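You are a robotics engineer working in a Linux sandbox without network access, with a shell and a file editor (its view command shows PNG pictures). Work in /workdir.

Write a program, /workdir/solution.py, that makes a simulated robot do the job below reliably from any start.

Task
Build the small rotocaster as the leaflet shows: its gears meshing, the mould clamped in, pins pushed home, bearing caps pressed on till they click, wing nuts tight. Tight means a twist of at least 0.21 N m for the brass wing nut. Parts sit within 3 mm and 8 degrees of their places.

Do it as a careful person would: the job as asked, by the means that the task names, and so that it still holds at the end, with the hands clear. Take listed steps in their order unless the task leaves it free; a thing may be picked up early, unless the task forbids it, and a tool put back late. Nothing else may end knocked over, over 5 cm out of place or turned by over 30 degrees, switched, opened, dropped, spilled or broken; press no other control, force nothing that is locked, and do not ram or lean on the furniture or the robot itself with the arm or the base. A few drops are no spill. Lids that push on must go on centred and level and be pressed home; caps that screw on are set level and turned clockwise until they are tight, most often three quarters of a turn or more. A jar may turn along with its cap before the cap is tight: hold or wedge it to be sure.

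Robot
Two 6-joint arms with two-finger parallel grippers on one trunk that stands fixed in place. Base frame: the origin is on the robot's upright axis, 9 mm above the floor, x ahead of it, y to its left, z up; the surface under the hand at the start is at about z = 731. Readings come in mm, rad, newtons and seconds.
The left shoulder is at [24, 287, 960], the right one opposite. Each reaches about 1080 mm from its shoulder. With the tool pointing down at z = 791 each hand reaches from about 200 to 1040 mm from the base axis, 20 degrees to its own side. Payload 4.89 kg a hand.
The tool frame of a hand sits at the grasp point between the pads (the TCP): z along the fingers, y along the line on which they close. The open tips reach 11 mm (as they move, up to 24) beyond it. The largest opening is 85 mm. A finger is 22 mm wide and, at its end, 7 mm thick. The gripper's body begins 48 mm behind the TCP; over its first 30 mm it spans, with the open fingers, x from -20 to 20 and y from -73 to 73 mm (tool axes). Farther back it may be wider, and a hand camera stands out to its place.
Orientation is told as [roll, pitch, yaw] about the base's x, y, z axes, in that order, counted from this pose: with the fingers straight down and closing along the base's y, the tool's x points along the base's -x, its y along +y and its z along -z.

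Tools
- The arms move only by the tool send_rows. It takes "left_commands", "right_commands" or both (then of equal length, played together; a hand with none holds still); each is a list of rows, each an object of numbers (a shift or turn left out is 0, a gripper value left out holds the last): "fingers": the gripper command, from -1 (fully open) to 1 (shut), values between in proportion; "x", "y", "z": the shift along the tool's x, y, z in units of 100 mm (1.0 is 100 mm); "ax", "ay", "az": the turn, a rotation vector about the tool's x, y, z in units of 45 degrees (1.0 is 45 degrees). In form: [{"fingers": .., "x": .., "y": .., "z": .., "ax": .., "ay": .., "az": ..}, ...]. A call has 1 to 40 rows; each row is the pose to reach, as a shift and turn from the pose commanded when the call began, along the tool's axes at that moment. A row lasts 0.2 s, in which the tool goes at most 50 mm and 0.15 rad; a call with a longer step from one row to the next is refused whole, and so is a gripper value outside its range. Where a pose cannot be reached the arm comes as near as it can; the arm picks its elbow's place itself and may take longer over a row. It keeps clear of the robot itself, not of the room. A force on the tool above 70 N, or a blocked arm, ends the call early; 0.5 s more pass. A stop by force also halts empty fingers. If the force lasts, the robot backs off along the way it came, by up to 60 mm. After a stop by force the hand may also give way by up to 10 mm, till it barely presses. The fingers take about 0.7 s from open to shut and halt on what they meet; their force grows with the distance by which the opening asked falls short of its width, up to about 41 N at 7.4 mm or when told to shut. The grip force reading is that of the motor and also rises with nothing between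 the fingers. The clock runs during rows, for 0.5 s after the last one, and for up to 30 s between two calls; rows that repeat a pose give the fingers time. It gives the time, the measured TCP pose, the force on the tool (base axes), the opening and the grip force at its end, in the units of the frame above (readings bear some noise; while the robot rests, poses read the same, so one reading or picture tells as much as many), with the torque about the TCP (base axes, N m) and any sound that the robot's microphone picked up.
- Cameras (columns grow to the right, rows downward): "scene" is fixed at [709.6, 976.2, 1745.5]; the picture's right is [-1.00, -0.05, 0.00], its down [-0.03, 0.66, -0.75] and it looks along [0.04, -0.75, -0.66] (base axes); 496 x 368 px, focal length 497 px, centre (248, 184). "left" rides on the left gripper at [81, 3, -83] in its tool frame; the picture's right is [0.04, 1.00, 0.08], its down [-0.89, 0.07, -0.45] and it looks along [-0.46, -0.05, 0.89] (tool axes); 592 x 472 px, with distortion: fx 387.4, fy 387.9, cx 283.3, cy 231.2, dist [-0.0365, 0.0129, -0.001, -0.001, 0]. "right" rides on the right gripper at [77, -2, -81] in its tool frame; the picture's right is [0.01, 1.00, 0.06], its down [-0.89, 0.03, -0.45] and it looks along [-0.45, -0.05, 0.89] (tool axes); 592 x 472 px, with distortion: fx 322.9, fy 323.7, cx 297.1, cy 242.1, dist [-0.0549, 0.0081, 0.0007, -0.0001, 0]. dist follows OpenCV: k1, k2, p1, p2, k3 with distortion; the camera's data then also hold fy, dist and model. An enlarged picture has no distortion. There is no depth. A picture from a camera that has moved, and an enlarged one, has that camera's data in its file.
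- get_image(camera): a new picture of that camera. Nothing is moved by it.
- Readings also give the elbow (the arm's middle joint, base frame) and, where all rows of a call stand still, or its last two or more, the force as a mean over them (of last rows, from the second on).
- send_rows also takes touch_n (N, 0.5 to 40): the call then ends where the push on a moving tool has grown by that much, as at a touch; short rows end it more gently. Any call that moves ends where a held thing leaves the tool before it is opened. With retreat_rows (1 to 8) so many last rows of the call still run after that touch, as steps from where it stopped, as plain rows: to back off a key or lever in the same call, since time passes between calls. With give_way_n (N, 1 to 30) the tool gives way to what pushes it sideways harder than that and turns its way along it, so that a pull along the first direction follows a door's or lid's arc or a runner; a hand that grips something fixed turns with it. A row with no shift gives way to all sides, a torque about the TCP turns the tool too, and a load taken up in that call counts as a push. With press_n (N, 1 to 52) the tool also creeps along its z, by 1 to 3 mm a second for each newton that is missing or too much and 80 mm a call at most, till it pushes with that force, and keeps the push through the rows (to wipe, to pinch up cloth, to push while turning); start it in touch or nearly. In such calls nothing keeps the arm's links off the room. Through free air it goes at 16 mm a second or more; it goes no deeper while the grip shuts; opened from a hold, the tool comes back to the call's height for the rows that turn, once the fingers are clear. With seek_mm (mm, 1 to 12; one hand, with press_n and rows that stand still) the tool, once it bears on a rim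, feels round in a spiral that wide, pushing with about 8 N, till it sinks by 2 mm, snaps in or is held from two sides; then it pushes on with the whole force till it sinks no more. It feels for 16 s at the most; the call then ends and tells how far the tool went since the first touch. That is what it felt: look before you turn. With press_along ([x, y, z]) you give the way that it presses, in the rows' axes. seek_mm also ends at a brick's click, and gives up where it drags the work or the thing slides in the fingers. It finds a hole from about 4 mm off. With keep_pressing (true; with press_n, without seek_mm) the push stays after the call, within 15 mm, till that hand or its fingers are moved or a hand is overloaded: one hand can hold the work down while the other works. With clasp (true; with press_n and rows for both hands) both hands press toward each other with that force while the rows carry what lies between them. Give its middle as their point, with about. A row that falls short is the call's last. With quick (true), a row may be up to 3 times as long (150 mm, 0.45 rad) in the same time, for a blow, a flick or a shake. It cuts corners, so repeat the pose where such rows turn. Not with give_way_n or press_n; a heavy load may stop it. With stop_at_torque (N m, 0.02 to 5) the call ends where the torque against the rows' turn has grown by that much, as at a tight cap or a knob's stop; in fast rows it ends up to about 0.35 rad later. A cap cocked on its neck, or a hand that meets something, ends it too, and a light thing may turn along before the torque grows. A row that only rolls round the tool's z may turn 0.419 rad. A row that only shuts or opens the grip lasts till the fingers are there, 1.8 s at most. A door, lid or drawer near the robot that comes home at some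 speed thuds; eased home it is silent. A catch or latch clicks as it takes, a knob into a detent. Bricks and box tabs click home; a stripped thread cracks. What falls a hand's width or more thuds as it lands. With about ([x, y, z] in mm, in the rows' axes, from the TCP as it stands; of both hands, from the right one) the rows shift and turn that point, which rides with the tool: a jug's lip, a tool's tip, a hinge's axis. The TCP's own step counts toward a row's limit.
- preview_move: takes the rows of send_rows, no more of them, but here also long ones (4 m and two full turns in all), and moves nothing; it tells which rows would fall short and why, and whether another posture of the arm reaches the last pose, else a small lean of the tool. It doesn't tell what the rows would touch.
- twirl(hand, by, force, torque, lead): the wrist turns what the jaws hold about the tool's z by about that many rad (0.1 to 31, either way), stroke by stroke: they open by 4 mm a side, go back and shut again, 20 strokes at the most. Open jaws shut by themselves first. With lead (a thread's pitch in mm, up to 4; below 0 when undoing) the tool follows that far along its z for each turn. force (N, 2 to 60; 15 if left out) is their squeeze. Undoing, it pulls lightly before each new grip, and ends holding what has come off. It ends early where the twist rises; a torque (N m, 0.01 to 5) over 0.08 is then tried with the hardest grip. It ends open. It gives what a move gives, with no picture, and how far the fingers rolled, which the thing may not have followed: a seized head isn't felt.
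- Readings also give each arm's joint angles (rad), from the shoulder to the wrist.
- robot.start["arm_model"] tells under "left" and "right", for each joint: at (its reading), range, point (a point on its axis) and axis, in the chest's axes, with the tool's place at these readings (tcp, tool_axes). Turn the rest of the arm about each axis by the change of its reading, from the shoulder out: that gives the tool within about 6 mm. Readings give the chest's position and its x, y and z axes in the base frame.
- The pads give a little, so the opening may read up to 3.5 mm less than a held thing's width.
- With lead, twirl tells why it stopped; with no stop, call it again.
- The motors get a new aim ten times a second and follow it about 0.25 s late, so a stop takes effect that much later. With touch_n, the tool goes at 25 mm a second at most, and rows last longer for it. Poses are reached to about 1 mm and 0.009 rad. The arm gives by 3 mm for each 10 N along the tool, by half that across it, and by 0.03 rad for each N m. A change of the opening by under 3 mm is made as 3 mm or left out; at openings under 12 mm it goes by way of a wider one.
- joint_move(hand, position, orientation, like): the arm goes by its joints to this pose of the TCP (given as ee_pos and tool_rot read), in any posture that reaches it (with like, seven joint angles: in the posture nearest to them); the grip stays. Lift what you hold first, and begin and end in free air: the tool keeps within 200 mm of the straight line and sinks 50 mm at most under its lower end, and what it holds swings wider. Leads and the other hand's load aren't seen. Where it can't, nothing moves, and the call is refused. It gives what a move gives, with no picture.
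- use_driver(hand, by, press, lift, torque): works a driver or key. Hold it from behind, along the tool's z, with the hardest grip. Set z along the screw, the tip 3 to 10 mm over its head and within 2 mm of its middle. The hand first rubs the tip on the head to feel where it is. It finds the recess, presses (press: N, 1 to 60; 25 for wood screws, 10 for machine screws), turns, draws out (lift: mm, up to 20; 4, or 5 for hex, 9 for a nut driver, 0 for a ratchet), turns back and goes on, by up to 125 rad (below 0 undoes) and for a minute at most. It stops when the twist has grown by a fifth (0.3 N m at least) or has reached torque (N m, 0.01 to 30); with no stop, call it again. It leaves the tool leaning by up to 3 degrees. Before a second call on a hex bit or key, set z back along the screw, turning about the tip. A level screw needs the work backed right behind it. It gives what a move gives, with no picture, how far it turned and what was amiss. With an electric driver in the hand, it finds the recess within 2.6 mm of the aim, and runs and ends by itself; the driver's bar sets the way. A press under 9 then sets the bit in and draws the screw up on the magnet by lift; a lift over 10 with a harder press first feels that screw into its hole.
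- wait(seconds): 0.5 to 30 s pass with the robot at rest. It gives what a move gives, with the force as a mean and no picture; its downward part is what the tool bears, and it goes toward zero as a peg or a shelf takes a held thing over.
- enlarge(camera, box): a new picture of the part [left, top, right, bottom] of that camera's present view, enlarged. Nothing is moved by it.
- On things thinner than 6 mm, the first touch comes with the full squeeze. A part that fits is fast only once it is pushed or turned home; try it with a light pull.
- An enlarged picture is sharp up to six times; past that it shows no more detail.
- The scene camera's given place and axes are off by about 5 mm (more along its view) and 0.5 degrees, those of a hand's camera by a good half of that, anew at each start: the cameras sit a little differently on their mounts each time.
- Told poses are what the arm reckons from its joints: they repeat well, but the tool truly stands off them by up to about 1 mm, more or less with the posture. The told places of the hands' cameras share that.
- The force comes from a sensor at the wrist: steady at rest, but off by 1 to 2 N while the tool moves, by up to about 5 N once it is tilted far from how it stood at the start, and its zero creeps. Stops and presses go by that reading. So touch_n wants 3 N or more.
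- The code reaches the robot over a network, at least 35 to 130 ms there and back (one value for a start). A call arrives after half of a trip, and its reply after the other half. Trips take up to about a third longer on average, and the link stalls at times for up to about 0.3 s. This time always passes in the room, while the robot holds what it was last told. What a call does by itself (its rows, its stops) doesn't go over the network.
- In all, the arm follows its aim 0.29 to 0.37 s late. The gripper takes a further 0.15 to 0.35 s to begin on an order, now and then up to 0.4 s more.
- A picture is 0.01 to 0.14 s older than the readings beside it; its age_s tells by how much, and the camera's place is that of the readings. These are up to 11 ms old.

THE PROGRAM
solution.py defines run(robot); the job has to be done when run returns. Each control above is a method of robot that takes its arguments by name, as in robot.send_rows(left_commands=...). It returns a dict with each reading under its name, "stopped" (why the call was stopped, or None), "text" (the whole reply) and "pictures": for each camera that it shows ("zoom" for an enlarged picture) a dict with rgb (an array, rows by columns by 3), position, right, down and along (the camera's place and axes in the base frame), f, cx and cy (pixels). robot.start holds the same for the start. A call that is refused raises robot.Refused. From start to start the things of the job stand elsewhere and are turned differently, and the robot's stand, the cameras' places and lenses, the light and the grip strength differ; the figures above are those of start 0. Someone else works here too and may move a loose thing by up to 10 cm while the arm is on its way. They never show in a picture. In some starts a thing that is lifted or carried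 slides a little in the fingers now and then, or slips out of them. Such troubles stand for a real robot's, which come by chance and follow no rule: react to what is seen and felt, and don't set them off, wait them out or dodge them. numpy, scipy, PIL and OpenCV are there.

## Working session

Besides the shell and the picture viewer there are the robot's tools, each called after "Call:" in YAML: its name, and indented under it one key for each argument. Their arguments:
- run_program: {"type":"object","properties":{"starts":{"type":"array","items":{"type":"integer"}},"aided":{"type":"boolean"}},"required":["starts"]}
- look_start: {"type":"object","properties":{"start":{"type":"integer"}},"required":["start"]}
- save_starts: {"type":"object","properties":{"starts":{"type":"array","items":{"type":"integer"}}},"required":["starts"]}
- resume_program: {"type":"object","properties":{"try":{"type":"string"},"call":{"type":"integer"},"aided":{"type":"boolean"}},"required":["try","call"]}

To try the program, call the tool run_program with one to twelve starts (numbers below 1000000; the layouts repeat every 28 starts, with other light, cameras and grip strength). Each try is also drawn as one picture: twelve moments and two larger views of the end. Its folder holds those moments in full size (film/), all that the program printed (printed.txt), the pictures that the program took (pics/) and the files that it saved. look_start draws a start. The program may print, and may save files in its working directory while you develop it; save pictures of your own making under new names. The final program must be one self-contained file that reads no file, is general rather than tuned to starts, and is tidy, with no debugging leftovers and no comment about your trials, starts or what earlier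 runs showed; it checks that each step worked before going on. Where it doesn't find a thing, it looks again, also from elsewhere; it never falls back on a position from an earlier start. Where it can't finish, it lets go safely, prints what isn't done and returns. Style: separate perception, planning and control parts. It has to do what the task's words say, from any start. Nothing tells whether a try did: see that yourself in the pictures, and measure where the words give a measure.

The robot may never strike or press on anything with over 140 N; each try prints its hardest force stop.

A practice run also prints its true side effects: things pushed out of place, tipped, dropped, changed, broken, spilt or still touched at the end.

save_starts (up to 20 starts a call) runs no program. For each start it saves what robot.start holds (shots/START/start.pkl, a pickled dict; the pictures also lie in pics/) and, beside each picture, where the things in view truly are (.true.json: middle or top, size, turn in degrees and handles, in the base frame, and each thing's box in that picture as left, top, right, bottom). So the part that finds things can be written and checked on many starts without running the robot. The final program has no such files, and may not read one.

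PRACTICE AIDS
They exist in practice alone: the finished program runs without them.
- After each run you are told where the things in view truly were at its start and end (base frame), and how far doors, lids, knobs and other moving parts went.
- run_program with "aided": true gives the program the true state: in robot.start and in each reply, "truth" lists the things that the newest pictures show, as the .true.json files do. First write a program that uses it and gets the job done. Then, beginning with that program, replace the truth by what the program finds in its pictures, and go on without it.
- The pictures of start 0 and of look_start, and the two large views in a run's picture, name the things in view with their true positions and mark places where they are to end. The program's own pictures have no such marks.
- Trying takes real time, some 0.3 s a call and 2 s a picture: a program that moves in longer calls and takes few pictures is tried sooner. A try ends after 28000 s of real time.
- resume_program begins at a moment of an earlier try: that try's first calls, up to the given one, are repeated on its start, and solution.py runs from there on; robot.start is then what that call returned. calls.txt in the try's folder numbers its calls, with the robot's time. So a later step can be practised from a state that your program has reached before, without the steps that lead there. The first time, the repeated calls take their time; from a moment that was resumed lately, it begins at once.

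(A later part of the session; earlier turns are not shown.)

```bash
cd /workdir && cat src/30_body.py src/40_views.py
```

```text
# ======================================================================================================================
# The robot's body
# ======================================================================================================================

HANDS = {"left": 1, "right": -1}
WIDEST = 85.2
UPPER_ARM, FOREARM, WRIST_OFFSET, WRIST_LINK, HAND_LENGTH = 425, 392, 134, 100, 242
ROLL_LIMIT = 2.97


def tip_reach(width):
    """How far the finger tips reach beyond the TCP at an opening."""
    return np.sqrt(57.5 ** 2 - (width / 2 - 5.6) ** 2) - 33.5


def finger_link(side, start, end, breadth, thickness):
    start, end = (np.array([0, side * y, z]) for y, z in (start, end))
    along = unit(end - start)
    return Solid((start + end) / 2, np.c_[X, cross(along, X), along],
                 np.array([breadth, thickness, norm(end - start) + thickness / 2]) / 2, "black")


@lru_cache(maxsize=None)
def gripper_boxes(width):
    """The gripper at a whole-numbered opening, in the tool's frame."""
    tip, pad = tip_reach(width), width / 2
    knuckle = (57.6 + 0.072 * width, -61 - 0.3 * width)
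    return Boxes.of(both_sides(lambda s: [
        box(22, (s * pad, s * (pad + 7.5)), (tip - 37.5, tip)),
        box(15, (s * (pad + 7), s * (pad + 14)), (tip - 42, tip - 5.5)),
        box(27, (s * (pad + 2), s * (pad + 33)), (tip - 57, tip - 41)),
        finger_link(s, (13.2, -77), (pad + 7.6, tip - 44), 39, 12),
        finger_link(s, (pad + 26.5, tip - 50), knuckle, 27, 12),
        finger_link(s, (30, -84), knuckle, 27, 14)]) + [
        box(40, 48, (-62, -48)), box((-34, 34), 84, (-100, -60)), box(76, 76, (-150, -100)),
        box((-58, -30), 38, (-121, -81)), box((68, 106), 38, (-116, -74)), box((30, 90), 24, (-135, -95))])


def tool_down(position, roll=0.0, pitch=0.0, yaw=0.0):
    """The tool's pose for angles as the robot tells them."""
    return pose(position, turn(yaw * Z) @ turn(pitch * Y) @ turn(roll * X) @ np.diag([-1.0, 1, -1]))


class ArmModel:
    """The kinematics of one arm, with its elbow up. Its methods but links take one pose or an array of them."""

    def __init__(self, hand, start):
        self.side = HANDS[hand]
        self.root = np.add(start["chest position"], start["arm_model"][hand]["point"][0])

    def _wrist(self, position, pointing):
        """The wrist, the arm's heading, its sideways direction and the fifth axis, shortened near the singularity."""
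        wrist = position - HAND_LENGTH * pointing - self.root
        swing = np.arcsin(WRIST_OFFSET / np.maximum(norm(wrist[..., :2]), WRIST_OFFSET))
        angle = (np.arctan2(wrist[..., 1], wrist[..., 0]) + self.side * swing)[..., None]
        ahead, aside = np.cos(angle) * X + np.sin(angle) * Y, np.cos(angle) * Y - np.sin(angle) * X
        return wrist, ahead, aside, cross(pointing, aside)

    def tool(self, position, pointing, roll):
        """The tool's pose that points a given way with a given roll of the last joint."""
        back = -unit(self._wrist(position, pointing)[3])
        return pose(position, np.stack([back, cross(pointing, back), pointing], 1) @ turn(roll * Z))

    def roll(self, tool):
        fifth = self._wrist(tool[..., :3, 3], tool[..., :3, 2])[3]
        return np.arctan2(dot(tool[..., :3, 1], fifth), -dot(tool[..., :3, 0], fifth))

    def slack(self, tool):
        """How much farther the arm could stretch; below zero where it can't take the pose."""
        pointing = tool[..., :3, 2]
        wrist, ahead, _, fifth = self._wrist(tool[..., :3, 3], pointing)
        bend = wrist - WRIST_LINK * unit(fifth)
        span = np.hypot(dot(bend, ahead), bend[..., 2])
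        sound = ((norm(fifth) > 0.45) & (dot(unit(fifth), Z) > -0.8) & (pointing[..., 2] < 0.02) & (span > 260)
                 & (dot(bend, ahead) > 130) & (np.abs(self.roll(tool)) < ROLL_LIMIT))
        return np.where(sound, UPPER_ARM + FOREARM - 6 - span, -np.inf)

    def links(self, tool):
        pointing = tool[:3, 2]
        wrist, ahead, aside, fifth = self._wrist(tool[:3, 3], pointing)
        inward = -self.side * aside
        bend = wrist - WRIST_LINK * unit(fifth) - WRIST_OFFSET * inward
        rise = np.arctan2(bend[2], bend @ ahead) + np.arccos(
            min(1, (UPPER_ARM ** 2 + bend @ bend - FOREARM ** 2) / (2 * UPPER_ARM * norm(bend))))
        elbow = UPPER_ARM * (np.cos(rise) * ahead + np.sin(rise) * Z)
        ends = self.root + np.array([
            (138 * inward, elbow + 138 * inward), (elbow + 160 * inward, elbow), (elbow, bend),
            (bend - 20 * inward, bend + WRIST_OFFSET * inward), (wrist - 125 * unit(fifth), wrist),
            (wrist - 25 * pointing, wrist + 80 * pointing)])
        return Boxes.capsules(ends[:, 0], ends[:, 1], (62, 62, 48, 44, 44, 44))
# ======================================================================================================================
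# Perception: pictures, and fitting the parts' edges to them
# ======================================================================================================================

@dataclass(eq=False)
class Camera:
    """What is learnt of a camera: its shift and turn from its told place, and how it shows white and the table."""
    error: np.ndarray = field(default_factory=lambda: np.zeros(6))
    white: np.ndarray = None
    table: np.ndarray = None

    @property
    def frame(self):
        return pose(self.error[:3], turn(self.error[3:]))


def camera_frame(picture):
    left, _, right = np.linalg.svd(np.c_[picture["right"], picture["down"], picture["along"]])
    return pose(picture["position"], left @ right)


def sample(image, pixels):
    """The image's values at an (n, 2) list of pixels."""
    grid = np.zeros((len(pixels) // 512 + 1, 512, 2), np.float32)
    grid.reshape(-1, 2)[:len(pixels)] = pixels
    values = cv2.remap(image, grid, None, cv2.INTER_LINEAR, borderMode=cv2.BORDER_REPLICATE)
    return values.reshape(-1, *image.shape[2:])[:len(pixels)]


class View:
    """An undistorted picture with its camera's place, and the robot's links that may hide things in it."""

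    def __init__(self, picture, camera, screens):
        self.rgb = np.asarray(picture["rgb"], np.uint8)
        self.size = np.array(self.rgb.shape[1::-1])
        self.focal = picture["f"]
        self.middle = np.array([picture["cx"], picture["cy"]]) - 0.5
        self.told = camera_frame(picture)
        self.camera = camera
        self.screens = screens
        self.likenesses = {}

    @property
    def frame(self):
        return self.told @ self.camera.frame

    @property
    def eye(self):
        return self.frame[:3, 3]

    @cached_property
    def pyramid(self):
        levels = [cv2.GaussianBlur(self.rgb.astype(np.float32), (0, 0), 0.8)]
        for _ in range(3):
            levels.append(cv2.pyrDown(levels[-1]))
        return levels

    def project(self, points):
        local = apply(inverse(self.frame), points)
        return local[..., :2] / np.maximum(local[..., 2:], 1e-3) * self.focal + self.middle

    def rays(self, pixels):
        return np.c_[(pixels - self.middle) / self.focal, np.ones(len(pixels))] @ self.frame[:3, :3].T

    def sees(self, points, parts):
        """For each point, whether it is in the picture and hidden neither by the robot nor by the parts."""
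        pixels, eye = self.project(points), self.eye
        seen = ((pixels > 2) & (pixels < self.size - 3)).all(1)
        for screen in [self.screens, *parts]:
            if seen.any():
                seen[seen] = ~screen.blocks(eye, points[seen])
        return seen


def visible_edges(view, part, parts, floor):
    """Points and tangents, in the part's frame, of the edges that the view shows, but for those on the table."""
    points, tangents, outward = part.shape.outline(apply(inverse(part.pose), view.eye))
    lifted = apply(part.pose, points + outward)
    seen = lifted[:, 2] > (floor + 1.5 if floor else 1.5 - part.boxes.reach(-Z))
    seen[seen] = view.sees(lifted[seen], {part, *parts})
    return points[seen], tangents[seen]


def measure_edges(view, points, tangents, span):
    """Looks up to span mm to each side of the edges for them in the picture.

    Gives, for each, the normal of the plane of sight in which it was found, the way to that plane and a weight.
    """
    eye, pixels = view.eye, view.project(points)
    along = unit(view.project(points + 0.1 * tangents) - pixels)
    across = along[:, ::-1] * (1, -1)
    pixels_per_mm = view.focal / np.median(norm(points - eye))
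    reach = max(2.5, span * pixels_per_mm)
    level = int(np.clip(np.log2(reach / 6), 0, 3))
    step = 0.7 * 2 ** level
    offsets = np.arange(-int(reach / step) - 2, int(reach / step) + 3) * step
    beside = np.array([-1, 0, 1]) * max(0.4 * pixels_per_mm, 1)
    grid = (pixels[:, None, None] + offsets[:, None, None] * across[:, None, None]
            + beside[:, None] * along[:, None, None])
    profiles = sample(view.pyramid[level], grid.reshape(-1, 2) / 2 ** level).reshape(len(points), -1, 3, 3).mean(2)
    slopes = norm(profiles[:, 2:] - profiles[:, :-2])
    peaks = (slopes[:, 1:-1] >= slopes[:, 2:]) & (slopes[:, 1:-1] > slopes[:, :-2])
    offsets, rows = offsets[2:-2], np.arange(len(points))
    best = (peaks * slopes[:, 1:-1] * np.exp(-1.5 * (offsets / reach) ** 2)).argmax(1)
    before, peak, after = (slopes[rows, best + k] for k in range(3))
    found = offsets[best] + step * np.clip(0.5 * (before - after) / np.minimum(before - 2 * peak + after, -1e-6), -1, 1)
    normals = unit(cross(view.rays(pixels + found[:, None] * across), tangents))
    return normals, dot(normals, eye - points), peaks[rows, best] * peak ** 2 / (peak ** 2 + 10.0 ** 2)


class Guess:
    """Parts that move as one, and how far they may be from where they are believed: (x, y, z, turns), along axes."""

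    def __init__(self, parts, doubt, axes=np.eye(3)):
        self.parts = parts
        self.start = parts[0].pose
        spread = np.kron(np.eye(2), axes)
        self.stiffness = spread @ np.diag(1 / np.square(doubt)) @ spread.T
        self.matched, self.sought = 0.0, 0

    @property
    def pivot(self):
        return self.parts[0].centre

    @property
    def moved(self):
        return difference(self.parts[0].pose, self.start, self.parts[0].shape.centre)

    @property
    def agreement(self):
        """The share of the edges in view that were found where the fit puts them."""
        return self.matched / (self.sought + 4)

    def nudge(self, step):
        pivot = self.pivot
        for part in self.parts:
            part.pose = nudged(part.pose, step, pivot)


def fit(guesses, views, parts, spans, floor=None, cameras=None, scale_doubt=1e-9):
    """Moves the guesses till their edges lie on those in the views, looking ever less far for them.

    The parts may hide them. Cameras, given with their doubts, and the kit's scale can be fitted along with them.
    """
    cameras = cameras or {}
    place = {unknown: np.arange(6) + 6 * k for k, unknown in enumerate([*guesses, *cameras])}
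    size = 6 * len(place) + 1
    first_errors = {camera: camera.error for camera in cameras}
    for count, span in enumerate(spans):
        if count % 3 == 0:
            edges = [(guess, part, part.scale, view, *visible_edges(view, part, parts, floor))
                     for guess in guesses for part in guess.parts for view in views]
        matrix, vector = np.zeros((size, size)), np.zeros(size)
        matrix[-1, -1] = scale_doubt ** -2
        for guess in guesses:
            matrix[np.ix_(place[guess], place[guess])] = guess.stiffness
            vector[place[guess]] = -guess.stiffness @ guess.moved
            guess.matched, guess.sought = 0.0, 0
        for camera, doubt in cameras.items():
            matrix[place[camera], place[camera]] = 1 / np.square(doubt)
            vector[place[camera]] = (first_errors[camera] - camera.error) / np.square(doubt)
        for guess, part, scale, view, points, tangents in edges:
            if len(points) < 3:
                continue
            points, frame = apply(part.pose, points * part.scale / scale), view.frame
            normals, gaps, weights = measure_edges(view, points, tangents @ part.pose[:3, :3].T, span)
            slopes = [normals, cross(points - guess.pivot, normals), dot(normals, points - part.pose[:3, 3])[:, None]]
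            columns = [*place[guess], size - 1]
            if view.camera in cameras:
                slopes += [-normals @ frame[:3, :3], -cross(points - frame[:3, 3], normals) @ frame[:3, :3]]
                columns += list(place[view.camera])
            pixel = norm(part.centre - frame[:3, 3]) / view.focal
            guess.matched += np.sum((np.abs(gaps) < 0.3 + 0.6 * pixel) & (weights > 0.15))
            guess.sought += len(gaps)
            noise = np.hypot(span / 3, 0.4 * pixel)
            weights = weights / (1 + (gaps / noise) ** 2) ** 2 / max(noise, 0.4) ** 2
            slopes = np.hstack(slopes)
            matrix[np.ix_(columns, columns)] += slopes.T @ (slopes * weights[:, None])
            vector[columns] += slopes.T @ (weights * gaps)
        step = np.linalg.solve(matrix, vector)
        for guess in guesses:
            guess.nudge(step[place[guess]])
            for part in guess.parts:
                part.scale *= 1 + round(step[-1], 6)
        for camera in cameras:
            camera.error = camera.error + step[place[camera]]


def matched_rays(views):
    """Specks that two views share: the views' numbers (n, 2), the rays in the cameras' axes (n, 2, 3) and colours."""
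    finder = cv2.SIFT_create(nfeatures=900, contrastThreshold=0.012)
    specks = [finder.detectAndCompute(cv2.cvtColor(view.rgb, cv2.COLOR_RGB2GRAY), None) for view in views]
    pixels = [np.array([speck.pt for speck in found]) - 0.25 for found, _ in specks]
    pairs, rays, colours = [], [], []
    for a, b in itertools.combinations([k for k in range(len(views)) if len(pixels[k]) > 5], 2):
        for best, second in cv2.BFMatcher().knnMatch(specks[a][1], specks[b][1], k=2):
            if best.distance < 0.7 * second.distance:
                ends = ((views[a], pixels[a][best.queryIdx]), (views[b], pixels[b][best.trainIdx]))
                pairs.append((a, b))
                rays.append([np.r_[(pixel - view.middle) / view.focal, 1] for view, pixel in ends])
                colours.append(views[a].pyramid[1][int(ends[0][1][1] / 2), int(ends[0][1][0] / 2)])
    return np.array(pairs), unit(np.array(rays)), np.array(colours)


def calibrate(camera, views):
    """Sets the camera's error so that the rays to shared specks meet, and gives the specks' places and colours."""
    views = [view for view in views if view.camera is camera]
    pairs, rays, colours = matched_rays(views)
    told = np.array([view.told for view in views])

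    def lines(error):
        frames = (told @ pose(error[:3], turn(error[3:])))[pairs]
        return frames[..., :3, 3], np.einsum("nkij,nkj->nki", frames[..., :3, :3], rays)

    def misses(error):
        eyes, ways = lines(error)
        across = unit(eyes[:, 0] - eyes[:, 1])
        planes = cross(across[:, None], ways)
        return 400 * dot(planes[:, 0], ways[:, 1]) / norm(planes).mean(1)

    near = np.abs(misses(camera.error)) < 20
    for noise in (6, 2, 0.7, 0.3):
        camera.error = least_squares(lambda error: misses(error)[near], camera.error, loss="cauchy", f_scale=noise,
                                     x_scale=(1, 1, 1, 0.005, 0.005, 0.005)).x
    eyes, ways = lines(camera.error)
    normal = cross(ways[:, 0], ways[:, 1])
    depth = dot(cross(eyes[:, 1] - eyes[:, 0], ways[:, 1]), normal) / dot(normal, normal)
    good = (np.abs(misses(camera.error)) < 1) & (norm(normal) > 0.15)
    return (eyes[:, 0] + depth[:, None] * ways[:, 0])[good], colours[good]
```

```bash
cd /workdir && cat src/45_search.py src/48_world.py
```

```text
# ======================================================================================================================
# Perception: colours, finding the parts and mapping the table
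# ======================================================================================================================

# Each material's tints lie about a line in (red less green, green less blue): its ends, its width, and the least
# and most lightness against the table's.
TINTS = {
    "pine": ((0.04, 0.12), (0.14, 0.31), 0.085, -0.7, 9), "beech": ((0.2, 0.26), (0.36, 0.42), 0.125, -1, 9),
    "steel": ((0, -0.02), (0, 0.05), 0.08, -0.5, 9), "white": ((0, 0), (0.02, 0.05), 0.08, -0.3, 9),
    "black": ((-0.04, -0.17), (0, 0.02), 0.09, -9, 0.05), "brass": ((0.08, 0.42), (0.38, 0.9), 0.16, -9, 9),
    "orange": ((0.52, 0.47), (0.76, 1), 0.18, -9, 9), "yellow": ((0.14, 0.55), (0.28, 0.95), 0.14, -0.7, 9),
    "red": ((0.7, 0), (1.5, 0.03), 0.25, -9, 9), "blue": ((-0.27, -0.35), (-0.42, -0.75), 0.2, -9, 9),
}


def tints(colours):
    lightness = colours.mean(-1) + 3
    red, green, blue = np.moveaxis(colours, -1, 0) / lightness
    return np.stack([red - green, green - blue, np.log(lightness)], -1)


def learn_colours(camera, views):
    """Takes white from the lightest pixels and the table's colour from the greenish ones."""
    colours = np.concatenate([view.pyramid[2].reshape(-1, 3) for view in views if view.camera is camera])
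    colours = colours[colours.max(1) < 250]
    white = np.median(colours[colours.min(1) >= np.percentile(colours.min(1), 97)], 0)
    camera.white = white / white.mean()
    seen = tints(colours / camera.white)
    greenness = seen[:, 1] - 3 * seen[:, 0]
    camera.table = np.median(seen[greenness > np.percentile(greenness, 60)], 0)


def likeness(colours, camera, material):
    """How well colours go with a material, from 0 to 1."""
    seen = tints(colours / camera.white)
    start, end, width, darkest, lightest = TINTS.get(material, (0.7 * camera.table[:2], 1.3 * camera.table[:2], 0.07, -9, 9))
    offset, line = seen[..., :2] - np.float32(start), np.float32(end) - np.float32(start)
    offset -= np.clip(offset @ line / (line @ line), 0, 1)[..., None] * line
    lightness = seen[..., 2] - camera.table[2]
    misfit = dot(offset, offset) / width ** 2 + ((lightness - np.clip(lightness, darkest, lightest)) / 0.25) ** 2
    return 1 / (1 + misfit ** 2)


def likeness_image(view, material):
    if material not in view.likenesses:
        view.likenesses[material] = np.uint8(255 * likeness(view.pyramid[0], view.camera, material))
    return view.likenesses[material].astype(np.float32) / 255


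def face_likenesses(part, views, parts, only=None):
    """For each material of the part that is in view, how well its faces show it, and a weight."""
    points, normals, materials = part.shape.faces
    points, normals = apply(part.pose, points + 0.3 * normals), normals @ part.pose[:3, :3].T
    values = {material: [] for material in set(materials)}
    for view in views:
        seen = (dot(normals, unit(view.eye - points)) > 0.3) & ((materials == only) | (only is None))
        seen[seen] = view.sees(points[seen], {part, *parts})
        colours = sample(view.pyramid[0], view.project(points[seen]))
        for material in set(materials[seen]):
            values[material].extend(likeness(colours[materials[seen] == material], view.camera, material))
    return np.array([(np.mean(group), np.sqrt(len(group))) for group in values.values() if group]).reshape(-1, 2).T


def colour_match(part, views, parts):
    likenesses, weights = face_likenesses(part, views, parts)
    return likenesses @ weights / (weights.sum() + 1e-9)


def colour_evidence(part, views, parts, only=None):
    likenesses, weights = face_likenesses(part, views, parts, only)
    return (likenesses - 0.35) @ weights


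def open_pixels(view, parts):
    """A mask of the pixels that show neither the robot nor one of the parts."""
    mask = np.ones(view.rgb.shape[:2], np.float32)
    corners = Boxes.join([view.screens] + [part.boxes for part in parts]).corners
    ahead = apply(inverse(view.frame), corners)[..., 2] > 15
    for pixels, keep in zip(view.project(corners), ahead):
        if keep.sum() > 3:
            cv2.fillConvexPoly(mask, cv2.convexHull(np.int32(pixels[keep].round())), 0)
    return cv2.erode(mask, np.ones((5, 5)))


@dataclass
class Grid:
    """Square cells over a level area; rows run along x and columns along y."""
    low: np.ndarray
    high: np.ndarray
    cell: float

    @property
    def size(self):
        return tuple(int(n) for n in (self.high - self.low) / self.cell)

    def position(self, index):
        return self.low + self.cell * np.asarray(index, float)

    def index(self, points):
        return np.int32(np.round((points[..., :2] - self.low) / self.cell))

    def warp(self, view, image, height):
        """The image as it falls on the grid at a height."""
        optics = np.array([[view.focal, 0, view.middle[0]], [0, view.focal, view.middle[1]], [0, 0, 1]])
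        plane = np.array([[0, self.cell, self.low[0]], [self.cell, 0, self.low[1]], [0, 0, height], [0, 0, 1]])
        mapping = optics @ inverse(view.frame)[:3] @ plane
        warped = cv2.warpPerspective(image, mapping, self.size[::-1], flags=cv2.INTER_LINEAR | cv2.WARP_INVERSE_MAP)
        rows, columns = np.ogrid[:self.size[0], :self.size[1]]
        return warped * (mapping[2, 0] * columns + mapping[2, 1] * rows + mapping[2, 2] > 0)


def laid_down(part, rotation, position):
    """The part turned as given, with its middle over a position and its lowest point at that height."""
    frame = pose(position - rotation @ part.shape.centre, rotation)
    return part.at(shifted(frame, (position[2] + part.at(frame).boxes.reach(-Z)) * Z))


def stencil(part, cell):
    """The height of the part's broadest top, and a kernel that favours its cut there and an empty rim around it."""
    points, normals, materials = part.shape.faces
    tops = (normals @ part.pose[2, :3] > 0.9) & (materials == part.shape.material)
    height = np.median(apply(part.pose, points[tops if tops.mean() > 0.03 else slice(None)])[:, 2]) - 1.5
    rim = int(np.clip(part.shape.radius / 5, 6, 14) / cell) + 1
    steps = np.arange(-int(part.shape.radius / cell) - rim, int(part.shape.radius / cell) + rim + 1) * cell
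    plane = np.stack(np.meshgrid(steps, steps, [height], indexing="ij"), -1).reshape(-1, 3)
    inside = np.float32(part.shape.contains(apply(inverse(part.pose), plane), part.shape.material))
    inside = inside.reshape(len(steps), -1)
    around = cv2.dilate(inside, cv2.getStructuringElement(cv2.MORPH_ELLIPSE, (2 * rim + 1,) * 2)) - inside
    return height, inside / inside.sum() - 0.8 * around / around.sum()


def agreed(grid, height, masks, image_of):
    """For each cell at a height, how well all views that see it agree on a likeness."""
    count = sum(grid.warp(view, mask, height) for view, mask in masks.items())
    total = sum(grid.warp(view, mask * np.log1p(np.clip(8 * image_of(view) - 0.7, 0, 5)), height)
                for view, mask in masks.items())
    return np.expm1((total + 0.08) / (count + 0.1)) / 5


def likely_places(blank, attitude, floor, area, masks):
    """Yields (score, part) for the best places of a part in one attitude, by where its foot and top may be."""
    grid = Grid(*area, max(1.5, 0.75 * blank.kind.spacing))
    height, kernel = stencil(laid_down(blank, attitude, floor * Z), grid.cell)
    shown = agreed(grid, height, masks, lambda view: likeness_image(view, blank.shape.material))
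    if height > floor + 30:
        shown = np.minimum(shown, agreed(grid, floor + 3, masks, lambda view: 1 - likeness_image(view, "table")))
    best, best_yaw = np.zeros((2, *grid.size), np.float32)
    for yaw in np.arange(0, 360, 4 if blank.shape.radius > 55 else 10):
        spin = cv2.getRotationMatrix2D((len(kernel) // 2,) * 2, float(yaw), 1)
        scores = cv2.filter2D(shown, -1, cv2.warpAffine(kernel, spin, kernel.shape), borderType=cv2.BORDER_CONSTANT)
        best_yaw[scores > best] = yaw * DEG
        best = np.maximum(best, scores)
    for _ in range(3 + 3 * blank.kind.count):
        peak = np.unravel_index(best.argmax(), best.shape)
        if best[peak] > 0.2:
            yield best[peak], laid_down(blank, turn(best_yaw[peak] * Z) @ attitude, np.r_[grid.position(peak), floor])
        cv2.circle(best, (int(peak[1]), int(peak[0])), int(max(15, blank.shape.radius / 3) / grid.cell), 0, -1)


def quarter_turns(part):
    """The part turned about the upright line through the middle of its main material."""
    points, _, materials = part.shape.faces
    middle = apply(part.pose, points[materials == part.shape.material].mean(0))
    return [part.at(nudged(part.pose, np.r_[0, 0, 0, k * np.pi / 2 * Z], middle)) for k in range(4)]


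def facing(views, part, most=8):
    """The nearest of the views that show the part."""
    showing = [view for view in views if view.sees(np.r_[part.corners, part.centre[None]], []).mean() > 0.3]
    return sorted(showing, key=lambda view: norm(view.eye - part.centre) / view.focal)[:most]


def fitted(part, views, known, scale_doubt=1e-9):
    """A copy of the lying part, fitted to the views, with the quality of that fit: (quality, part)."""
    part = part.at(part.pose)
    guess = Guess([part], (10, 10, 0.02, 1e-5, 1e-5, 0.3))
    fit([guess], views, known, np.geomspace(np.clip(part.shape.radius / 14, 4, 14), 1.2, 6), scale_doubt=scale_doubt)
    if part.name == "mould":
        part = max(part, part.at(part.pose @ pose(rotation=HALF_TURN)),
                   key=lambda mould: colour_evidence(mould, views, known, only="black"))
    return guess.agreement * colour_match(part, views, known), part


def best_fit(part, views, known, scale_doubt=1e-9):
    """Fits the part from its best quarter turn and, while that leaves doubt, from places round about."""
    views = facing(views, part)
    part = max(quarter_turns(part), key=lambda turned: colour_evidence(turned, views, known))
    quality, part = fitted(part, views, known, scale_doubt)
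    last = 0.03
    while last + 0.05 < quality < 0.6:
        last = quality
        steps = [np.r_[side * 9 * axis, 0, 0, 0] for axis in part.pose[:3, :3].T if abs(axis[2]) < 0.5 for side in SIDES]
        steps += [np.r_[0, 0, 0, side * 0.25 * Z] for side in (-1, 0, 1)]
        quality, part = max((fitted(part.at(nudged(part.pose, step, part.centre)), views, known, scale_doubt)
                             for step in steps), key=lambda entry: entry[0])
    return quality, part


def fit_in_hand(part, tool, views, known, floor):
    """The pose of a part that may have slid and turned between the tool's fingers."""
    slides = sorted(itertools.product((0, -9, 9), (0, 9, -6, 18), (0, -0.25, 0.25, -0.5, 0.5)),
                    key=lambda slide: norm(np.multiply(slide, (1, 0.7, 30))))
    best = (-1, None)
    for count, (across, along, angle) in enumerate(slides):
        step = np.r_[tool[:3, :3] @ (across, 0, along), angle * tool[:3, 1]]
        trial = part.at(nudged(part.pose, step, apply(tool, 15 * Z)))
        guess = Guess([trial], (6, 1, 6, 0.02, 0.2, 0.02), tool[:3, :3])
        fit([guess], views, known, np.geomspace(np.clip(part.shape.radius / 6, 3, 10), 1, 9), floor)
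        quality = guess.agreement * (0.5 + 0.5 * colour_match(trial, views, known))
        best = max(best, (quality, trial.pose), key=lambda entry: entry[0])
        if best[0] > 0.75 - count / 150:
            break
    return best[1]


def find(blank, count, floor, area, views, known, allowed, attitudes=(np.eye(3),), scale_doubt=1e-9):
    """What may be up to so many parts like the blank besides the known ones, as (quality, part), best first."""
    masks = {view: open_pixels(view, known) for view in views}
    places = [place for attitude in attitudes for place in likely_places(blank, attitude, floor, area, masks)]
    found = []
    for part in [part for _, part in sorted(places, key=lambda place: -place[0]) if allowed(part)][:8]:
        sure = [other for quality, other in found if quality > 0.6]
        if len(sure) < count and all(part.boxes.gap(other.boxes) > 0 for other in sure):
            found.append(best_fit(part, views, known + sure, scale_doubt))
    return sorted(found, key=lambda entry: -entry[0])


class TableMap:
    """Where the table is bare, and boxes around whatever else stands on it besides the parts."""

    def __init__(self, area, floor, views, parts):
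        self.grid = Grid(*area, 5.0)
        bare = np.max([self.grid.warp(view, likeness_image(view, "table"), floor) for view in views], 0) > 0.5
        seen = np.max([self.grid.warp(view, open_pixels(view, parts), floor) for view in views], 0) > 0.5
        _, labels, stats, _ = cv2.connectedComponentsWithStats(
            cv2.morphologyEx(np.uint8(bare), cv2.MORPH_OPEN, np.ones((5, 5))))
        outline = cv2.convexHull(cv2.findNonZero(np.uint8(labels == 1 + stats[1:, cv2.CC_STAT_AREA].argmax())))
        self.top = cv2.fillConvexPoly(np.zeros(bare.shape, np.uint8), outline, 1)
        strange = cv2.morphologyEx(np.uint8(self.top & seen & ~bare & ~self.covered(parts, 30)), cv2.MORPH_OPEN,
                                   np.ones((5, 5)))
        self.room = cv2.distanceTransform(self.top & ~strange, cv2.DIST_L2, 3) * self.grid.cell
        self.strangers = list(self._boxes_around(strange, floor))

    def covered(self, parts, margin):
        mask = np.zeros(self.grid.size, np.uint8)
        for part in parts:
            cv2.fillConvexPoly(mask, cv2.convexHull(self.grid.index(part.corners)[:, ::-1].copy()), 1)
        return cv2.distanceTransform(1 - mask, cv2.DIST_L2, 3) <= margin / self.grid.cell

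    def _boxes_around(self, mask, floor, strip=8):
        for column in range(0, mask.shape[1], strip):
            for left, top, width, height, _ in cv2.connectedComponentsWithStats(mask[:, column:column + strip])[2][1:]:
                low = self.grid.position((top - 0.5, column + left - 0.5))
                high = low + self.grid.cell * np.array([height, width])
                yield box((low[0], high[0]), (low[1], high[1]), (floor, floor + min(320, 1.5 * (high[0] - low[0]))))

    def _cells(self, points):
        return tuple(np.moveaxis(np.clip(self.grid.index(points), 0, np.subtract(self.grid.size, 1)), -1, 0))

    def holds(self, point):
        return bool(self.top[self._cells(point)])

    def spread_places(self):
        """Places that, looked at in turn, show all of the table that is within reach."""
        places = [np.array([x, y]) for x in (700.0, 950.0) for y in range(-750, 751, 250)]
        return sorted(filter(self.holds, places), key=lambda place: abs(place[1]))

    def room_at(self, points):
        """The least distance of the points from the table's edge and from strange things."""
        return self.room[self._cells(points)].min(-1)
# ======================================================================================================================
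# Perception: what is known of the table and the parts on it
# ======================================================================================================================

WORK_AREA = (np.array([430.0, -1000]), np.array([1350.0, 1000]))
LEAST_QUALITY = 0.35


class World:
    """The table and the parts. The machine is the base and the parts that have been built onto it."""

    def __init__(self, cameras, views):
        heights = []
        for camera in cameras:
            learn_colours(camera, views)
            specks, colours = calibrate(camera, views)
            heights.extend(specks[likeness(colours, camera, "table") > 0.5, 2])
        self.floor = np.percentile(heights, 22)
        self.table = TableMap(WORK_AREA, self.floor, views, [])
        bases = [entry for scale in (0.95, 1.03) for entry in find(
            Part("base", scale, np.eye(4)), 1, self.floor, WORK_AREA, views, [], self.is_on_table, scale_doubt=0.02)]
        if not bases:
            raise Setback("the base wasn't seen")
        self.parts, self.built, self.last_places = [], [], []
        self.add(max(bases, key=lambda entry: entry[0])[1])
        self.scale = self.base.scale
        self.recognise(views)
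        guesses = [Guess([part], (5, 5, 3, 1e-5, 1e-5, 0.1)) for part in self.parts]
        fit(guesses, views, self.parts, (3, 2, 2, 1.5, 1.2, 1), scale_doubt=0.01,
            cameras={camera: (2, 2, 2, 0.004, 0.004, 0.004) for camera in cameras})
        self.scale, self.floor = self.base.scale, np.median([-part.boxes.reach(-Z) for part in self.parts])
        self.recognise(views, fallen=True)
        self.table = TableMap(WORK_AREA, self.floor, views, self.parts)

    @property
    def base(self):
        return self.named("base")[0]

    @property
    def machine(self):
        return self.named("base") + self.built

    def add(self, part):
        """Takes the part in. Of the base's two ends, the one to the left is to be the crank's."""
        if part.name == "base":
            part.pose = max(part.same_poses(part.pose), key=lambda frame: frame[1, 0])
        self.parts.append(part)

    def named(self, name):
        return [part for part in self.parts if part.name == name]

    def loose(self, name=None):
        return [part for part in self.parts if part not in self.machine and name in (None, part.name)]

    def missing(self):
        return [name for name, kind in KIT.items() if len(self.named(name)) < kind.count]

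    def is_on_table(self, part):
        return self.table.holds(part.centre)

    def recognise(self, views, area=WORK_AREA, fallen=False, level=0.0):
        """Adds those of the missing parts that the views show, lying at a level above the table."""
        for name in self.missing():
            attitudes = (np.eye(3), *KIT[name].fallen * fallen)
            blank, count = Part(name, self.scale, np.eye(4)), KIT[name].count - len(self.named(name))
            for quality, part in find(blank, count, self.floor + level, area, views, self.parts, self.is_on_table,
                                      attitudes):
                trace("found", name, round(quality, 2), part.centre)
                apart = all(part.boxes.gap(other.boxes) > -3 for other in self.parts)
                if quality > LEAST_QUALITY and apart and name in self.missing():
                    self.add(part)

    def forget(self, part):
        self.parts.remove(part)
        self.last_places.append(part.centre)

    def confirm(self, part, views):
        """Fits a part that lies on the table to the views, and forgets it if they don't show it."""
        quality, seen = fitted(part, views, [other for other in self.parts if other is not part])
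        trace("confirm", part.name, quality, views, [seen])
        if quality < LEAST_QUALITY:
            self.forget(part)
            raise Setback(f"the {part.name} isn't where it was")
        part.pose = seen.pose

    def measure(self, part, tool, own, other):
        """Fits the machine and a part at a tool to both hands' views, and tells whether both were seen well.

        The arms differ a little on where things are, so the other hand's camera may shift for this once.
        """
        trace("dump", self, part, tool, own, other)
        views, other.camera = [own, other], replace(other.camera)
        cameras = {other.camera: (1, 1, 1, 0.002, 0.002, 0.002)}
        machine = Guess(self.machine, (3, 3, 1, 0.003, 0.003, 0.02))
        fit([machine], views, self.parts, (8, 6, 4, 3, 2, 1.5), self.floor, cameras)
        part.pose = fit_in_hand(part, tool, views, [known for known in self.parts if known is not part], self.floor)
        guesses = [Guess([part], (2, 2, 2, 0.05, 0.05, 0.05))]
        guesses += [Guess([known], (0.5, 0.5, 0.5, 0.005, 0.005, 0.005)) for known in self.machine]
        fit(guesses, views, self.parts, (2, 1.5, 1.2, 1, 0.8, 0.6), self.floor, cameras)
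        trace("measure", round(100 * machine.agreement), *[f"{g.parts[0].name[0]}{g.agreement * 100:.0f}" for g in guesses if g.sought > 20 or g is guesses[0]], views, [part, *self.machine])
        return guesses[0].agreement > 0.45 and machine.agreement > 0.35

    def host(self, seat):
        """The part of the machine that bears the seat; of two alike, the one that was built on in the same turn."""
        hosts = [part for part in self.machine if part.name == seat.host]
        return hosts[[other for other in SEATS if other.name == seat.name].index(seat) % len(hosts)]

    def obstacles(self, without=(), with_table=True):
        level = self.floor if with_table else self.floor - 100
        return Boxes.join([Boxes.of([box((300, 1500), 2400, (level - 100, level)), *self.table.strangers])]
                          + [part.boxes for part in self.parts if part not in without])
```

```bash
cd /workdir && cat src/50_planning.py src/55_grasps.py
```

```text
# ======================================================================================================================
# Planning: ways for the arms, and places to look from
# ======================================================================================================================

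ROW_SHIFT, ROW_TURN = 45.0, 0.135
MARGIN = 18.0


def glide(model, start, goal):
    """Poses, one to a row, along which the tool's place, its pointing and the last joint all change evenly."""
    ends = np.array([np.r_[tool[:3, 3], tool[:3, 2], model.roll(tool)] for tool in (start, goal)])
    count = int(norm(goal[:3, 3] - start[:3, 3]) / ROW_SHIFT) + 1
    while True:
        poses = [model.tool(state[:3], unit(state[3:6]), state[6]) for state in np.linspace(*ends, count + 1)]
        widest = max(norm(difference(a, b)[3:]) for a, b in itertools.pairwise(poses))
        if widest < ROW_TURN or count > 150:
            return poses[1:]
        count = int(count * widest / ROW_TURN) + 1


def within_reach(model, tool):
    """The pose, drawn in toward the arm's root as far as it takes to reach it."""
    pointing, roll, inward = tool[:3, 2], model.roll(tool), unit((model.root - tool[:3, 3]) * (1, 1, 0))
    for _ in range(20):
        if model.slack(tool) < 8:
            tool = model.tool(tool[:3, 3] + 12 * inward, pointing, roll)
    return tool


def backed_off(tool, distance):
    return tool @ pose(-distance * Z)


def strain(model, tools):
    """How awkward poses are for an arm: by their lean, the stretch and the roll; endless where out of reach."""
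    lean = np.arccos(np.clip(-tools[..., 2, 2], -1, 1))
    return (lean / 0.7) ** 2 + np.maximum(0, 50 - model.slack(tools)) / 45 + (model.roll(tools) / 4.5) ** 2 + np.where(
        model.slack(tools) < 0, np.inf, 0)


class Surroundings:
    """What one arm has to keep clear of."""

    def __init__(self, world, arm, without=(), with_other=True):
        self.arm = arm
        self.boxes = world.obstacles([arm.held, *without])
        if with_other:
            other = arm.other.body()
            self.boxes = Boxes.join([self.boxes, replace(other, radii=other.radii + 20)])

    def gap(self, tool, width=None):
        """The room about the arm and its load at a pose; below zero also where the pose is out of reach."""
        arm = self.arm
        if arm.model.slack(tool) < -2 or tool[0, 3] < 330:
            return -np.inf
        load = [arm.held.at(tool @ arm.hold).boxes] if arm.held else []
        return Boxes.join([arm.body(tool, width), *load]).gap(self.boxes, MARGIN)

    def route(self, goal, width=None):
        """Poses, one to a row, that lead the arm to the goal, or None."""
        model, start = self.arm.model, self.arm.aim
        ends = [(tool[:3, 3], self.gap(tool, width)) for tool in (start, goal)]
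        if ends[1][1] < 0.5:
            return None

        def is_clear(tool):
            needed = min(MARGIN, *(max(gap, -3) - 1 + 0.12 * max(0, norm(tool[:3, 3] - end) - 40) for end, gap in ends))
            return self.gap(tool, width) >= needed

        for stops in self._detours(start, goal):
            poses = [tool for a, b in itertools.pairwise([start, *stops, goal]) for tool in glide(model, a, b)]
            if all(map(is_clear, poses)) and all(is_clear(between(a, b, share)) for share in (1 / 3, 2 / 3)
                                                 for a, b in itertools.pairwise([start, *poses])):
                return poses
        return None

    def _detours(self, start, goal):
        model, level = self.arm.model, max(start[2, 3], goal[2, 3])
        yield []
        for rise, back in itertools.product((0, 50, 110, 180, 260), (0, 70)):
            outs = [backed_off(tool, back) for tool in (start, goal)]
            ups = [within_reach(model, shifted(tool, max(0, level + rise - tool[2, 3]) * Z)) for tool in outs]
            yield [outs[0], *ups, outs[1]] if back else ups
        dice = np.random.default_rng(0)
        for _ in range(60):
            rise = dice.uniform(30, 250)
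            yield [within_reach(model, shifted(tool, np.r_[dice.normal(0, spread, 2), level + rise - tool[2, 3]]))
                   for tool, spread in ((start, 15), (start, 100), (goal, 100), (goal, 15))]


def parking_pose(arm, floor):
    return tool_down((470, 560 * arm.model.side, floor + 330))


def viewing_poses(world, arm, parts, focus, distance=260.0, apart_from=None):
    """Yields poses from which the arm's camera sees the parts about a point, the best first.

    A view from across the line of another eye is preferred. With no parts it is the table's view that counts.
    """
    bearings = [(a * DEG, e * DEG) for a in range(0, 360, 20) for e in (18, 33, 50, 70)]
    outward = np.array([(np.cos(a) * np.cos(e), np.sin(a) * np.cos(e), np.sin(e)) for a, e in bearings])
    spins = np.array([turn(k * np.pi / 6 * Z) @ turn(0.25 * Y) for k in range(12)])
    tools = np.tile(np.eye(4), (len(outward), 2, len(spins), 1, 1))
    tools[..., :3, :3] = frame_along(-outward)[:, None, None] @ spins
    distances = np.array([distance, distance + 110])[:, None]
    tools[..., :3, 3] = focus + distances[..., None] * outward[:, None, None] - tools[..., :3, :3] @ arm.mount[:3, 3]
    effort = (np.maximum(norm(tools[..., :3, 3] - arm.aim[:3, 3]) / ROW_SHIFT, norm(tools[..., :3, 2] - arm.aim[:3, 2])
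                         / ROW_TURN + np.abs(arm.model.roll(tools) - arm.model.roll(arm.aim)) / ROW_TURN) / 45
              + (distances - distance) / 600 + np.where(arm.model.slack(tools) < 10, np.inf, 0))
    useful = np.isfinite(effort).any((1, 2))
    tools, effort, outward = tools[useful], effort[useful], outward[useful]
    screens = [arm.other.body(), *world.parts]
    spots = np.array([(x, y, 8) for x in range(-80, 81, 40) for y in range(-80, 81, 40)])
    patches = [] if parts else [(np.r_[focus[:2], world.floor] + spots, np.tile(Z, (len(spots), 1)))]
    for part in parts:
        points, normals = apply(part.pose, part.shape.faces[0]), part.shape.faces[1] @ part.pose[:3, :3].T
        near = np.nonzero(norm(points - focus) < norm(points - focus).min() + 70)[0]
        near = near[::len(near) // 70 + 1]
        patches.append((points[near] + 0.5 * normals[near], normals[near]))
    for points, normals in patches:
        shown = np.array([np.maximum(normals @ way, 0)[~np.any(
            [screen.blocks(focus + distance * way, points) for screen in screens], 0)].sum() for way in outward]) + 0.1
        effort -= np.log(shown)[:, None, None] / np.sqrt(len(patches))
    if apart_from is not None:
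        effort -= 1.5 * np.log(norm(cross(outward, unit(apart_from - focus))) + 0.01)[:, None, None]
    surroundings = Surroundings(world, arm)
    for k in np.argsort(effort, axis=None)[:np.isfinite(effort).sum()]:
        if surroundings.gap(tools.reshape(-1, 4, 4)[k]) >= MARGIN:
            yield tools.reshape(-1, 4, 4)[k]
# ======================================================================================================================
# Planning: grasps, places to set parts down, and the machine's site
# ======================================================================================================================

APPROACH, LIFT = 55.0, 30.0
TIP_ROOM = 1.3
BRACING_WIDTH = 32.0


@dataclass
class Grasps:
    """Ways to hold a part: the tool's poses in its frame, the widths held and how poor each is.

    With a skew, the hand comes turned about the upright, and the closing fingers turn the part into line.
    """
    frames: np.ndarray
    widths: np.ndarray
    costs: np.ndarray
    points: np.ndarray
    skews: np.ndarray

    def __getitem__(self, index):
        return Grasps(self.frames[index], self.widths[index], self.costs[index], self.points[index], self.skews[index])

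    def tools(self, frame, skewed=False):
        tools = frame @ self.frames
        if skewed:
            pivots, spins = apply(frame, self.points), Rotation.from_rotvec(self.skews[..., None] * Z).as_matrix()
            tools[..., :3, 3] -= pivots
            tools[..., :3, :] = spins @ tools[..., :3, :]
            tools[..., :3, 3] += pivots
        return tools

    def lowest(self, frame):
        """The height of the gripper's lowest point for each grasp on a part at the frame."""
        tools = self.tools(frame)
        heights = tools[:, 2, 3].copy()
        for width in np.unique(self.widths):
            corners = gripper_boxes(round(width)).corners.reshape(-1, 3)
            heights[self.widths == width] += (tools[self.widths == width, 2, :3] @ corners.T).min(1)
        return heights


@lru_cache(maxsize=None)
def all_grasps(name, scale, skews=(0.0,)):
    pinches = {}
    for pinch, same in itertools.product(KIT[name].pinches, Part(name, scale, np.eye(4)).same_poses(np.eye(4))):
        point, axis = apply(same, np.multiply(pinch.point, scale)), same[:3, :3] @ pinch.axis
        pinches[tuple(np.r_[point, np.abs(axis)].round(1))] = Pinch(point, axis, pinch.width * scale, pinch.cost)
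    rows = []
    for pinch, side, angle in itertools.product(pinches.values(), SIDES, range(0, 360, 10)):
        closing = side * pinch.axis
        pointing = turn(angle * DEG * closing) @ frame_along(closing)[:, 0]
        axes = np.stack([cross(closing, pointing), closing, pointing], 1)
        for depth, skew in itertools.product((11, 8, 6, 4, 2, 0, -2.5), skews):
            rows.append((pose(pinch.point + (depth - tip_reach(pinch.width)) * pointing, axes), pinch.width,
                         pinch.cost + (11 - depth) / 6 + 12 * abs(skew), pinch.point, skew))
    return Grasps(*map(np.array, zip(*rows)))


@dataclass
class Station:
    """A grasp at work in one place: the part's pose, the tool's, the opening for coming and going, and its cost."""
    frame: np.ndarray
    tool: np.ndarray
    opening: float
    cost: float


@dataclass
class Transfer:
    """How an arm takes a part and where it puts it."""
    arm: object
    part: Part
    grasp: Grasps
    pick: Station
    put: Station

    @property
    def cost(self):
        return self.grasp.costs + self.pick.cost + self.put.cost


class Place:
    """A pose at which an arm is to take or leave a part, which leaves or comes by the lead."""

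    def __init__(self, world, arm, part, frame, lead, is_pick=False, room=2.5, lean=np.pi / 2, roll=np.pi):
        self.world, self.arm, self.part, self.frame, self.lead = world, arm, part, frame, lead
        self.is_pick, self.room, self.lean, self.roll = is_pick, room, lean, roll

    @cached_property
    def obstacles(self):
        return self.world.obstacles([self.part], with_table=False)

    def costs(self, grasps):
        """What each grasp costs here, by the arm's reach and the table alone."""
        model, tools = self.arm.model, grasps.tools(self.frame, self.is_pick)
        led = tools.copy()
        led[:, :3, 3] += self.lead
        sound = ((grasps.lowest(self.frame) > self.world.floor + TIP_ROOM) & (model.slack(led) > 0)
                 & (model.slack(backed_off(tools, APPROACH)) > 0) & (-tools[:, 2, 2] > np.cos(self.lean) - 1e-3)
                 & (model.roll(tools) < self.roll))
        return np.where(sound, strain(model, tools), np.inf)

    def station(self, grasp, cost):
        """The grasp at work here, or None where there is no room for it."""
        tool, own = grasp.tools(self.frame, self.is_pick), self.part.at(self.frame).boxes
        if gripper_boxes(round(grasp.widths + 3)).moved(grasp.frames).gap(self.part.shape.boxes, 2) < 0.5:
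            return None
        skew = abs(grasp.skews) * self.is_pick
        for spare in (18, 11, 6):
            opening = grasp.widths / np.cos(skew) + 22 * np.tan(skew) + spare
            if opening > WIDEST or gripper_boxes(round(opening)).moved(tool).gap(own, 3) < 2:
                continue
            if all(self.arm.body(at, opening).gap(self.obstacles, 5) > self.room for at in (
                    tool, backed_off(tool, APPROACH / 2), backed_off(tool, APPROACH), shifted(tool, self.lead))):
                return Station(self.frame, tool, opening, cost)
        return None

    def best(self, grasps, most):
        """The cheapest grasps that have room here, one for each way of pointing, with their stations."""
        costs, chosen = self.costs(grasps), {}
        for k in np.argsort(costs + grasps.costs)[:min(np.isfinite(costs).sum(), 1500)]:
            key = tuple(np.r_[grasps.frames[k, :3, 1:3].ravel(), grasps.skews[k]].round(2))
            if len(chosen) < most and key not in chosen and (station := self.station(grasps[k], costs[k])):
                chosen[key] = k, station
        return grasps[[k for k, _ in chosen.values()]], [station for _, station in chosen.values()]


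def pick_place(world, arm, part):
    return Place(world, arm, part, part.pose, LIFT * Z, is_pick=True)


def seat_places(world, arm, part, seat):
    host = world.host(seat)
    if seat.backing and seat.direction(host)[1] * arm.model.side > 0:
        return []
    lead = -seat.direction(host) * (seat.depth + 20)
    limits = {"lean": 0.05, "roll": -1.8} if seat.name == "wing nut" else {"lean": 1.0}
    return [Place(world, arm, part, frame, lead, room=1.2, **limits) for frame in seat.poses(part, host)]


def cheapest_transfer(pairs, grasps, limit=np.inf, tries=700):
    """The cheapest transfer among pairs of places to pick from and to put at, or None."""
    costs = np.array([(pick.costs(grasps), put.costs(grasps)) for pick, put in pairs])
    totals = costs.sum(1) + grasps.costs
    for index in np.argsort(totals, axis=None)[:min((totals < limit).sum(), tries)]:
        pair, k = np.unravel_index(index, totals.shape)
        pick = pairs[pair][0].station(grasps[k], costs[pair, 0, k])
        put = pick and pairs[pair][1].station(grasps[k], costs[pair, 1, k])
        if put:
            return Transfer(pairs[pair][0].arm, pairs[pair][0].part, grasps[k], pick, put)
    return None


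def transfer_to_seat(world, arms, part, seat, limit=np.inf):
    pairs = [(pick_place(world, arm, part), put) for arm in arms for put in seat_places(world, arm, part, seat)]
    return cheapest_transfer(pairs, all_grasps(part.name, round(part.scale, 4)), limit)


def transfer_along_table(world, arms, part, frame):
    pairs = [tuple(Place(world, arm, part, end, Z) for end in (part.pose, frame)) for arm in arms]
    return cheapest_transfer(pairs, all_grasps(part.name, round(part.scale, 4)))


def has_room(world, arm, tool):
    """Whether the arm can take a pose without touching anything but its load."""
    return arm.model.slack(tool) > 0 and arm.body(tool).gap(world.obstacles([arm.held]), 2) > -0.5


def bracing_pose(world, arm, seat):
    """The pose in which the arm's finger tips stand right behind the seat's backing, or None."""
    way = seat.direction(world.host(seat))
    touch = apply(world.base.pose, np.multiply(seat.backing, world.scale)) + 1.5 * way
    tools = []
    for lean, skew, side in itertools.product(range(20, 61, 10), (0, 10, -10, 20, -20), SIDES):
        closing = side * turn(skew * DEG * way) @ unit(cross(Z, way))
        pointing = turn(lean * DEG * side * closing) @ cross(side * closing, way)
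        outward = cross(pointing, side * closing)
        tools.append(pose(touch - tip_reach(BRACING_WIDTH) * pointing + 11 * outward,
                          np.stack([cross(closing, pointing), closing, pointing], 1)))
    obstacles = Boxes.join([world.obstacles(), arm.other.body()])
    tools = [tool for tool in tools if arm.model.slack(shifted(tool, 30 * way)) > 0 < arm.model.slack(tool) and all(
        arm.body(shifted(tool, back * way), BRACING_WIDTH).gap(obstacles, 5) > 2.5 for back in (3, 15, 30))]
    return min(tools, key=lambda tool: strain(arm.model, tool), default=None)


def free_spots(world, part, kept_free, toward):
    """Yields poses at which the part can stand upright and well apart from all else, those near a point first."""
    others = world.obstacles([part], with_table=False)
    places = np.array([(x, y, world.floor) for x in range(560, 1000, 30) for y in range(-840, 841, 30)])
    crowded = world.table.covered([other for other in world.parts if other is not part], 30)
    places = places[~crowded[tuple(world.table.grid.index(places).T)] & (world.table.room_at(places[:, None]) > 40)]
    for position in sorted(places, key=lambda place: norm(place[:2] - toward[:2])):
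        spots = [laid_down(part, turn(yaw * DEG * Z), position) for yaw in range(0, 360, 30)]
        spots = [spot.pose for spot in spots if world.table.room_at(spot.corners) > 25
                 and spot.boxes.gap(kept_free) > 10 and spot.boxes.gap(others) > 28]
        if spots:
            yield spots


def resting_station(world, arm):
    """A station at which the arm can set its load down as it holds it, or None."""
    part, opening = arm.held, min(WIDEST, arm.width + 18)
    obstacles = world.obstacles([part], with_table=False)
    for spots in itertools.islice(free_spots(world, part, working_room(world.base), part.centre), 150):
        frames = [same for spot in spots for same in part.same_poses(spot)]
        frame = min(frames, key=lambda frame: strain(arm.model, frame @ inverse(arm.hold)))
        tool = frame @ inverse(arm.hold)
        tool = shifted(tool, max(0, world.floor + TIP_ROOM + arm.body(tool).reach(-Z)) * Z)
        if all(arm.model.slack(at) > 10 and arm.body(at, opening).gap(obstacles, 6) > 5
               for at in (tool, shifted(tool, LIFT * Z), backed_off(tool, APPROACH))):
            return Station(frame, tool, opening, 0)
    return None


def transfer_aside(world, arms, part, kept_free, seat=None):
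    """A transfer to a free spot on the table: one from which the part can go to the seat, or else a handy one."""
    def standing(skews):
        grasps = all_grasps(part.name, round(part.scale, 4), skews)
        return grasps[grasps.lowest(laid_down(part, np.eye(3), np.zeros(3)).pose) > TIP_ROOM]

    def choices(places, grasps, most):
        return [entry for place in places if (entry := (place.arm, *place.best(grasps, most)))[2]]

    def cheapest(entries, spot):
        options = []
        for arm, grasps, stations in entries:
            place = Place(world, arm, part, spot, LIFT * Z, room=4)
            options += [(cost + grasps.costs[k] + stations[k].cost, place, grasps[k], stations[k], cost)
                        for k, cost in enumerate(place.costs(grasps)) if cost < np.inf]
        for _, place, grasp, station, cost in sorted(options, key=lambda option: option[0])[:6]:
            if there := place.station(grasp, cost):
                return Transfer(place.arm, part, grasp, station, there)
        return None

    plain, starts = standing((0.0,)), [pick_place(world, arm, part) for arm in arms]
    picks = choices(starts, plain, 60) or choices(starts, standing((-0.25, 0.25, -0.5, 0.5)), 60)
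    sequels = seat and choices([place for arm in arms for place in seat_places(world, arm, part, seat)], plain, 20)
    best, least = None, np.inf
    toward = np.r_[700, 0] if seat else np.r_[min(part.centre[0], 750), part.centre[1]]
    for count, spots in enumerate(free_spots(world, part, kept_free, toward) if picks else []):
        for spot in spots:
            first = cheapest(picks, spot)
            second = first and first.cost < least and (cheapest(sequels, spot) if seat else first.put)
            if second and first.cost + second.cost + count / 20 < least:
                best, least = first, first.cost + second.cost + count / 20
        if least < 4 + count / 3:
            break
    return best


def working_room(base, with_hands=True):
    """The room that the machine takes up, with that of the hands at work on its ends."""
    solids = [box(356, 206, (0, 250)), box(356, 256, (90, 250))]
    if with_hands:
        solids += [box(440, 90, (26, 70)), box(520, 60, (26, 70)), box(540, 110, (70, 110)), box(590, 190, (110, 250))]
    boxes = Boxes.of(solids)
    return replace(boxes, centres=boxes.centres * base.scale, halves=boxes.halves * base.scale).moved(base.pose)


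def swept_room(base, site):
    return Boxes.join([working_room(base.at(between(base.pose, site, share)), False) for share in np.linspace(0, 1, 5)])


def choose_site(world, arms):
    """A pose for the base, with the crank's end to the left, that both arms work at with ease and that is soon cleared."""
    options = []
    for x, y, yaw in itertools.product(range(660, 841, 20), range(-200, 201, 25), range(70, 111, 5)):
        site = pose((x, y, world.floor), turn(yaw * DEG * Z))
        studs, ends = (np.array([tool_down(point) for point in apply(site, world.scale * np.array(points))])
                       for points in ([(0, 47, 230), (0, -47, 230)], [(200, 0, 150), (-200, 0, 150)]))
        slack = min(np.max([arm.model.slack(studs) for arm in arms], 0).min(),
                    *(arm.model.slack(end) for arm, end in zip(arms, ends)))
        if slack > 25 and world.table.room_at(world.base.at(site).corners) > 20:
            options.append((max(0, 80 - slack) / 25 + ((y + 40) / 90) ** 2 + ((yaw - 90) / 20) ** 2, site))
    best, least = None, np.inf
    for cost, site in sorted(options, key=lambda option: option[0]):
        if cost < least:
            taken = Boxes.join([swept_room(world.base, site), working_room(world.base.at(site))])
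            cost += sum(0.6 + (part.shape.radius / 70) ** 2 for part in world.loose() if part.boxes.gap(taken, 2) < 1)
            if cost < least:
                best, least = site, cost
    return best
```

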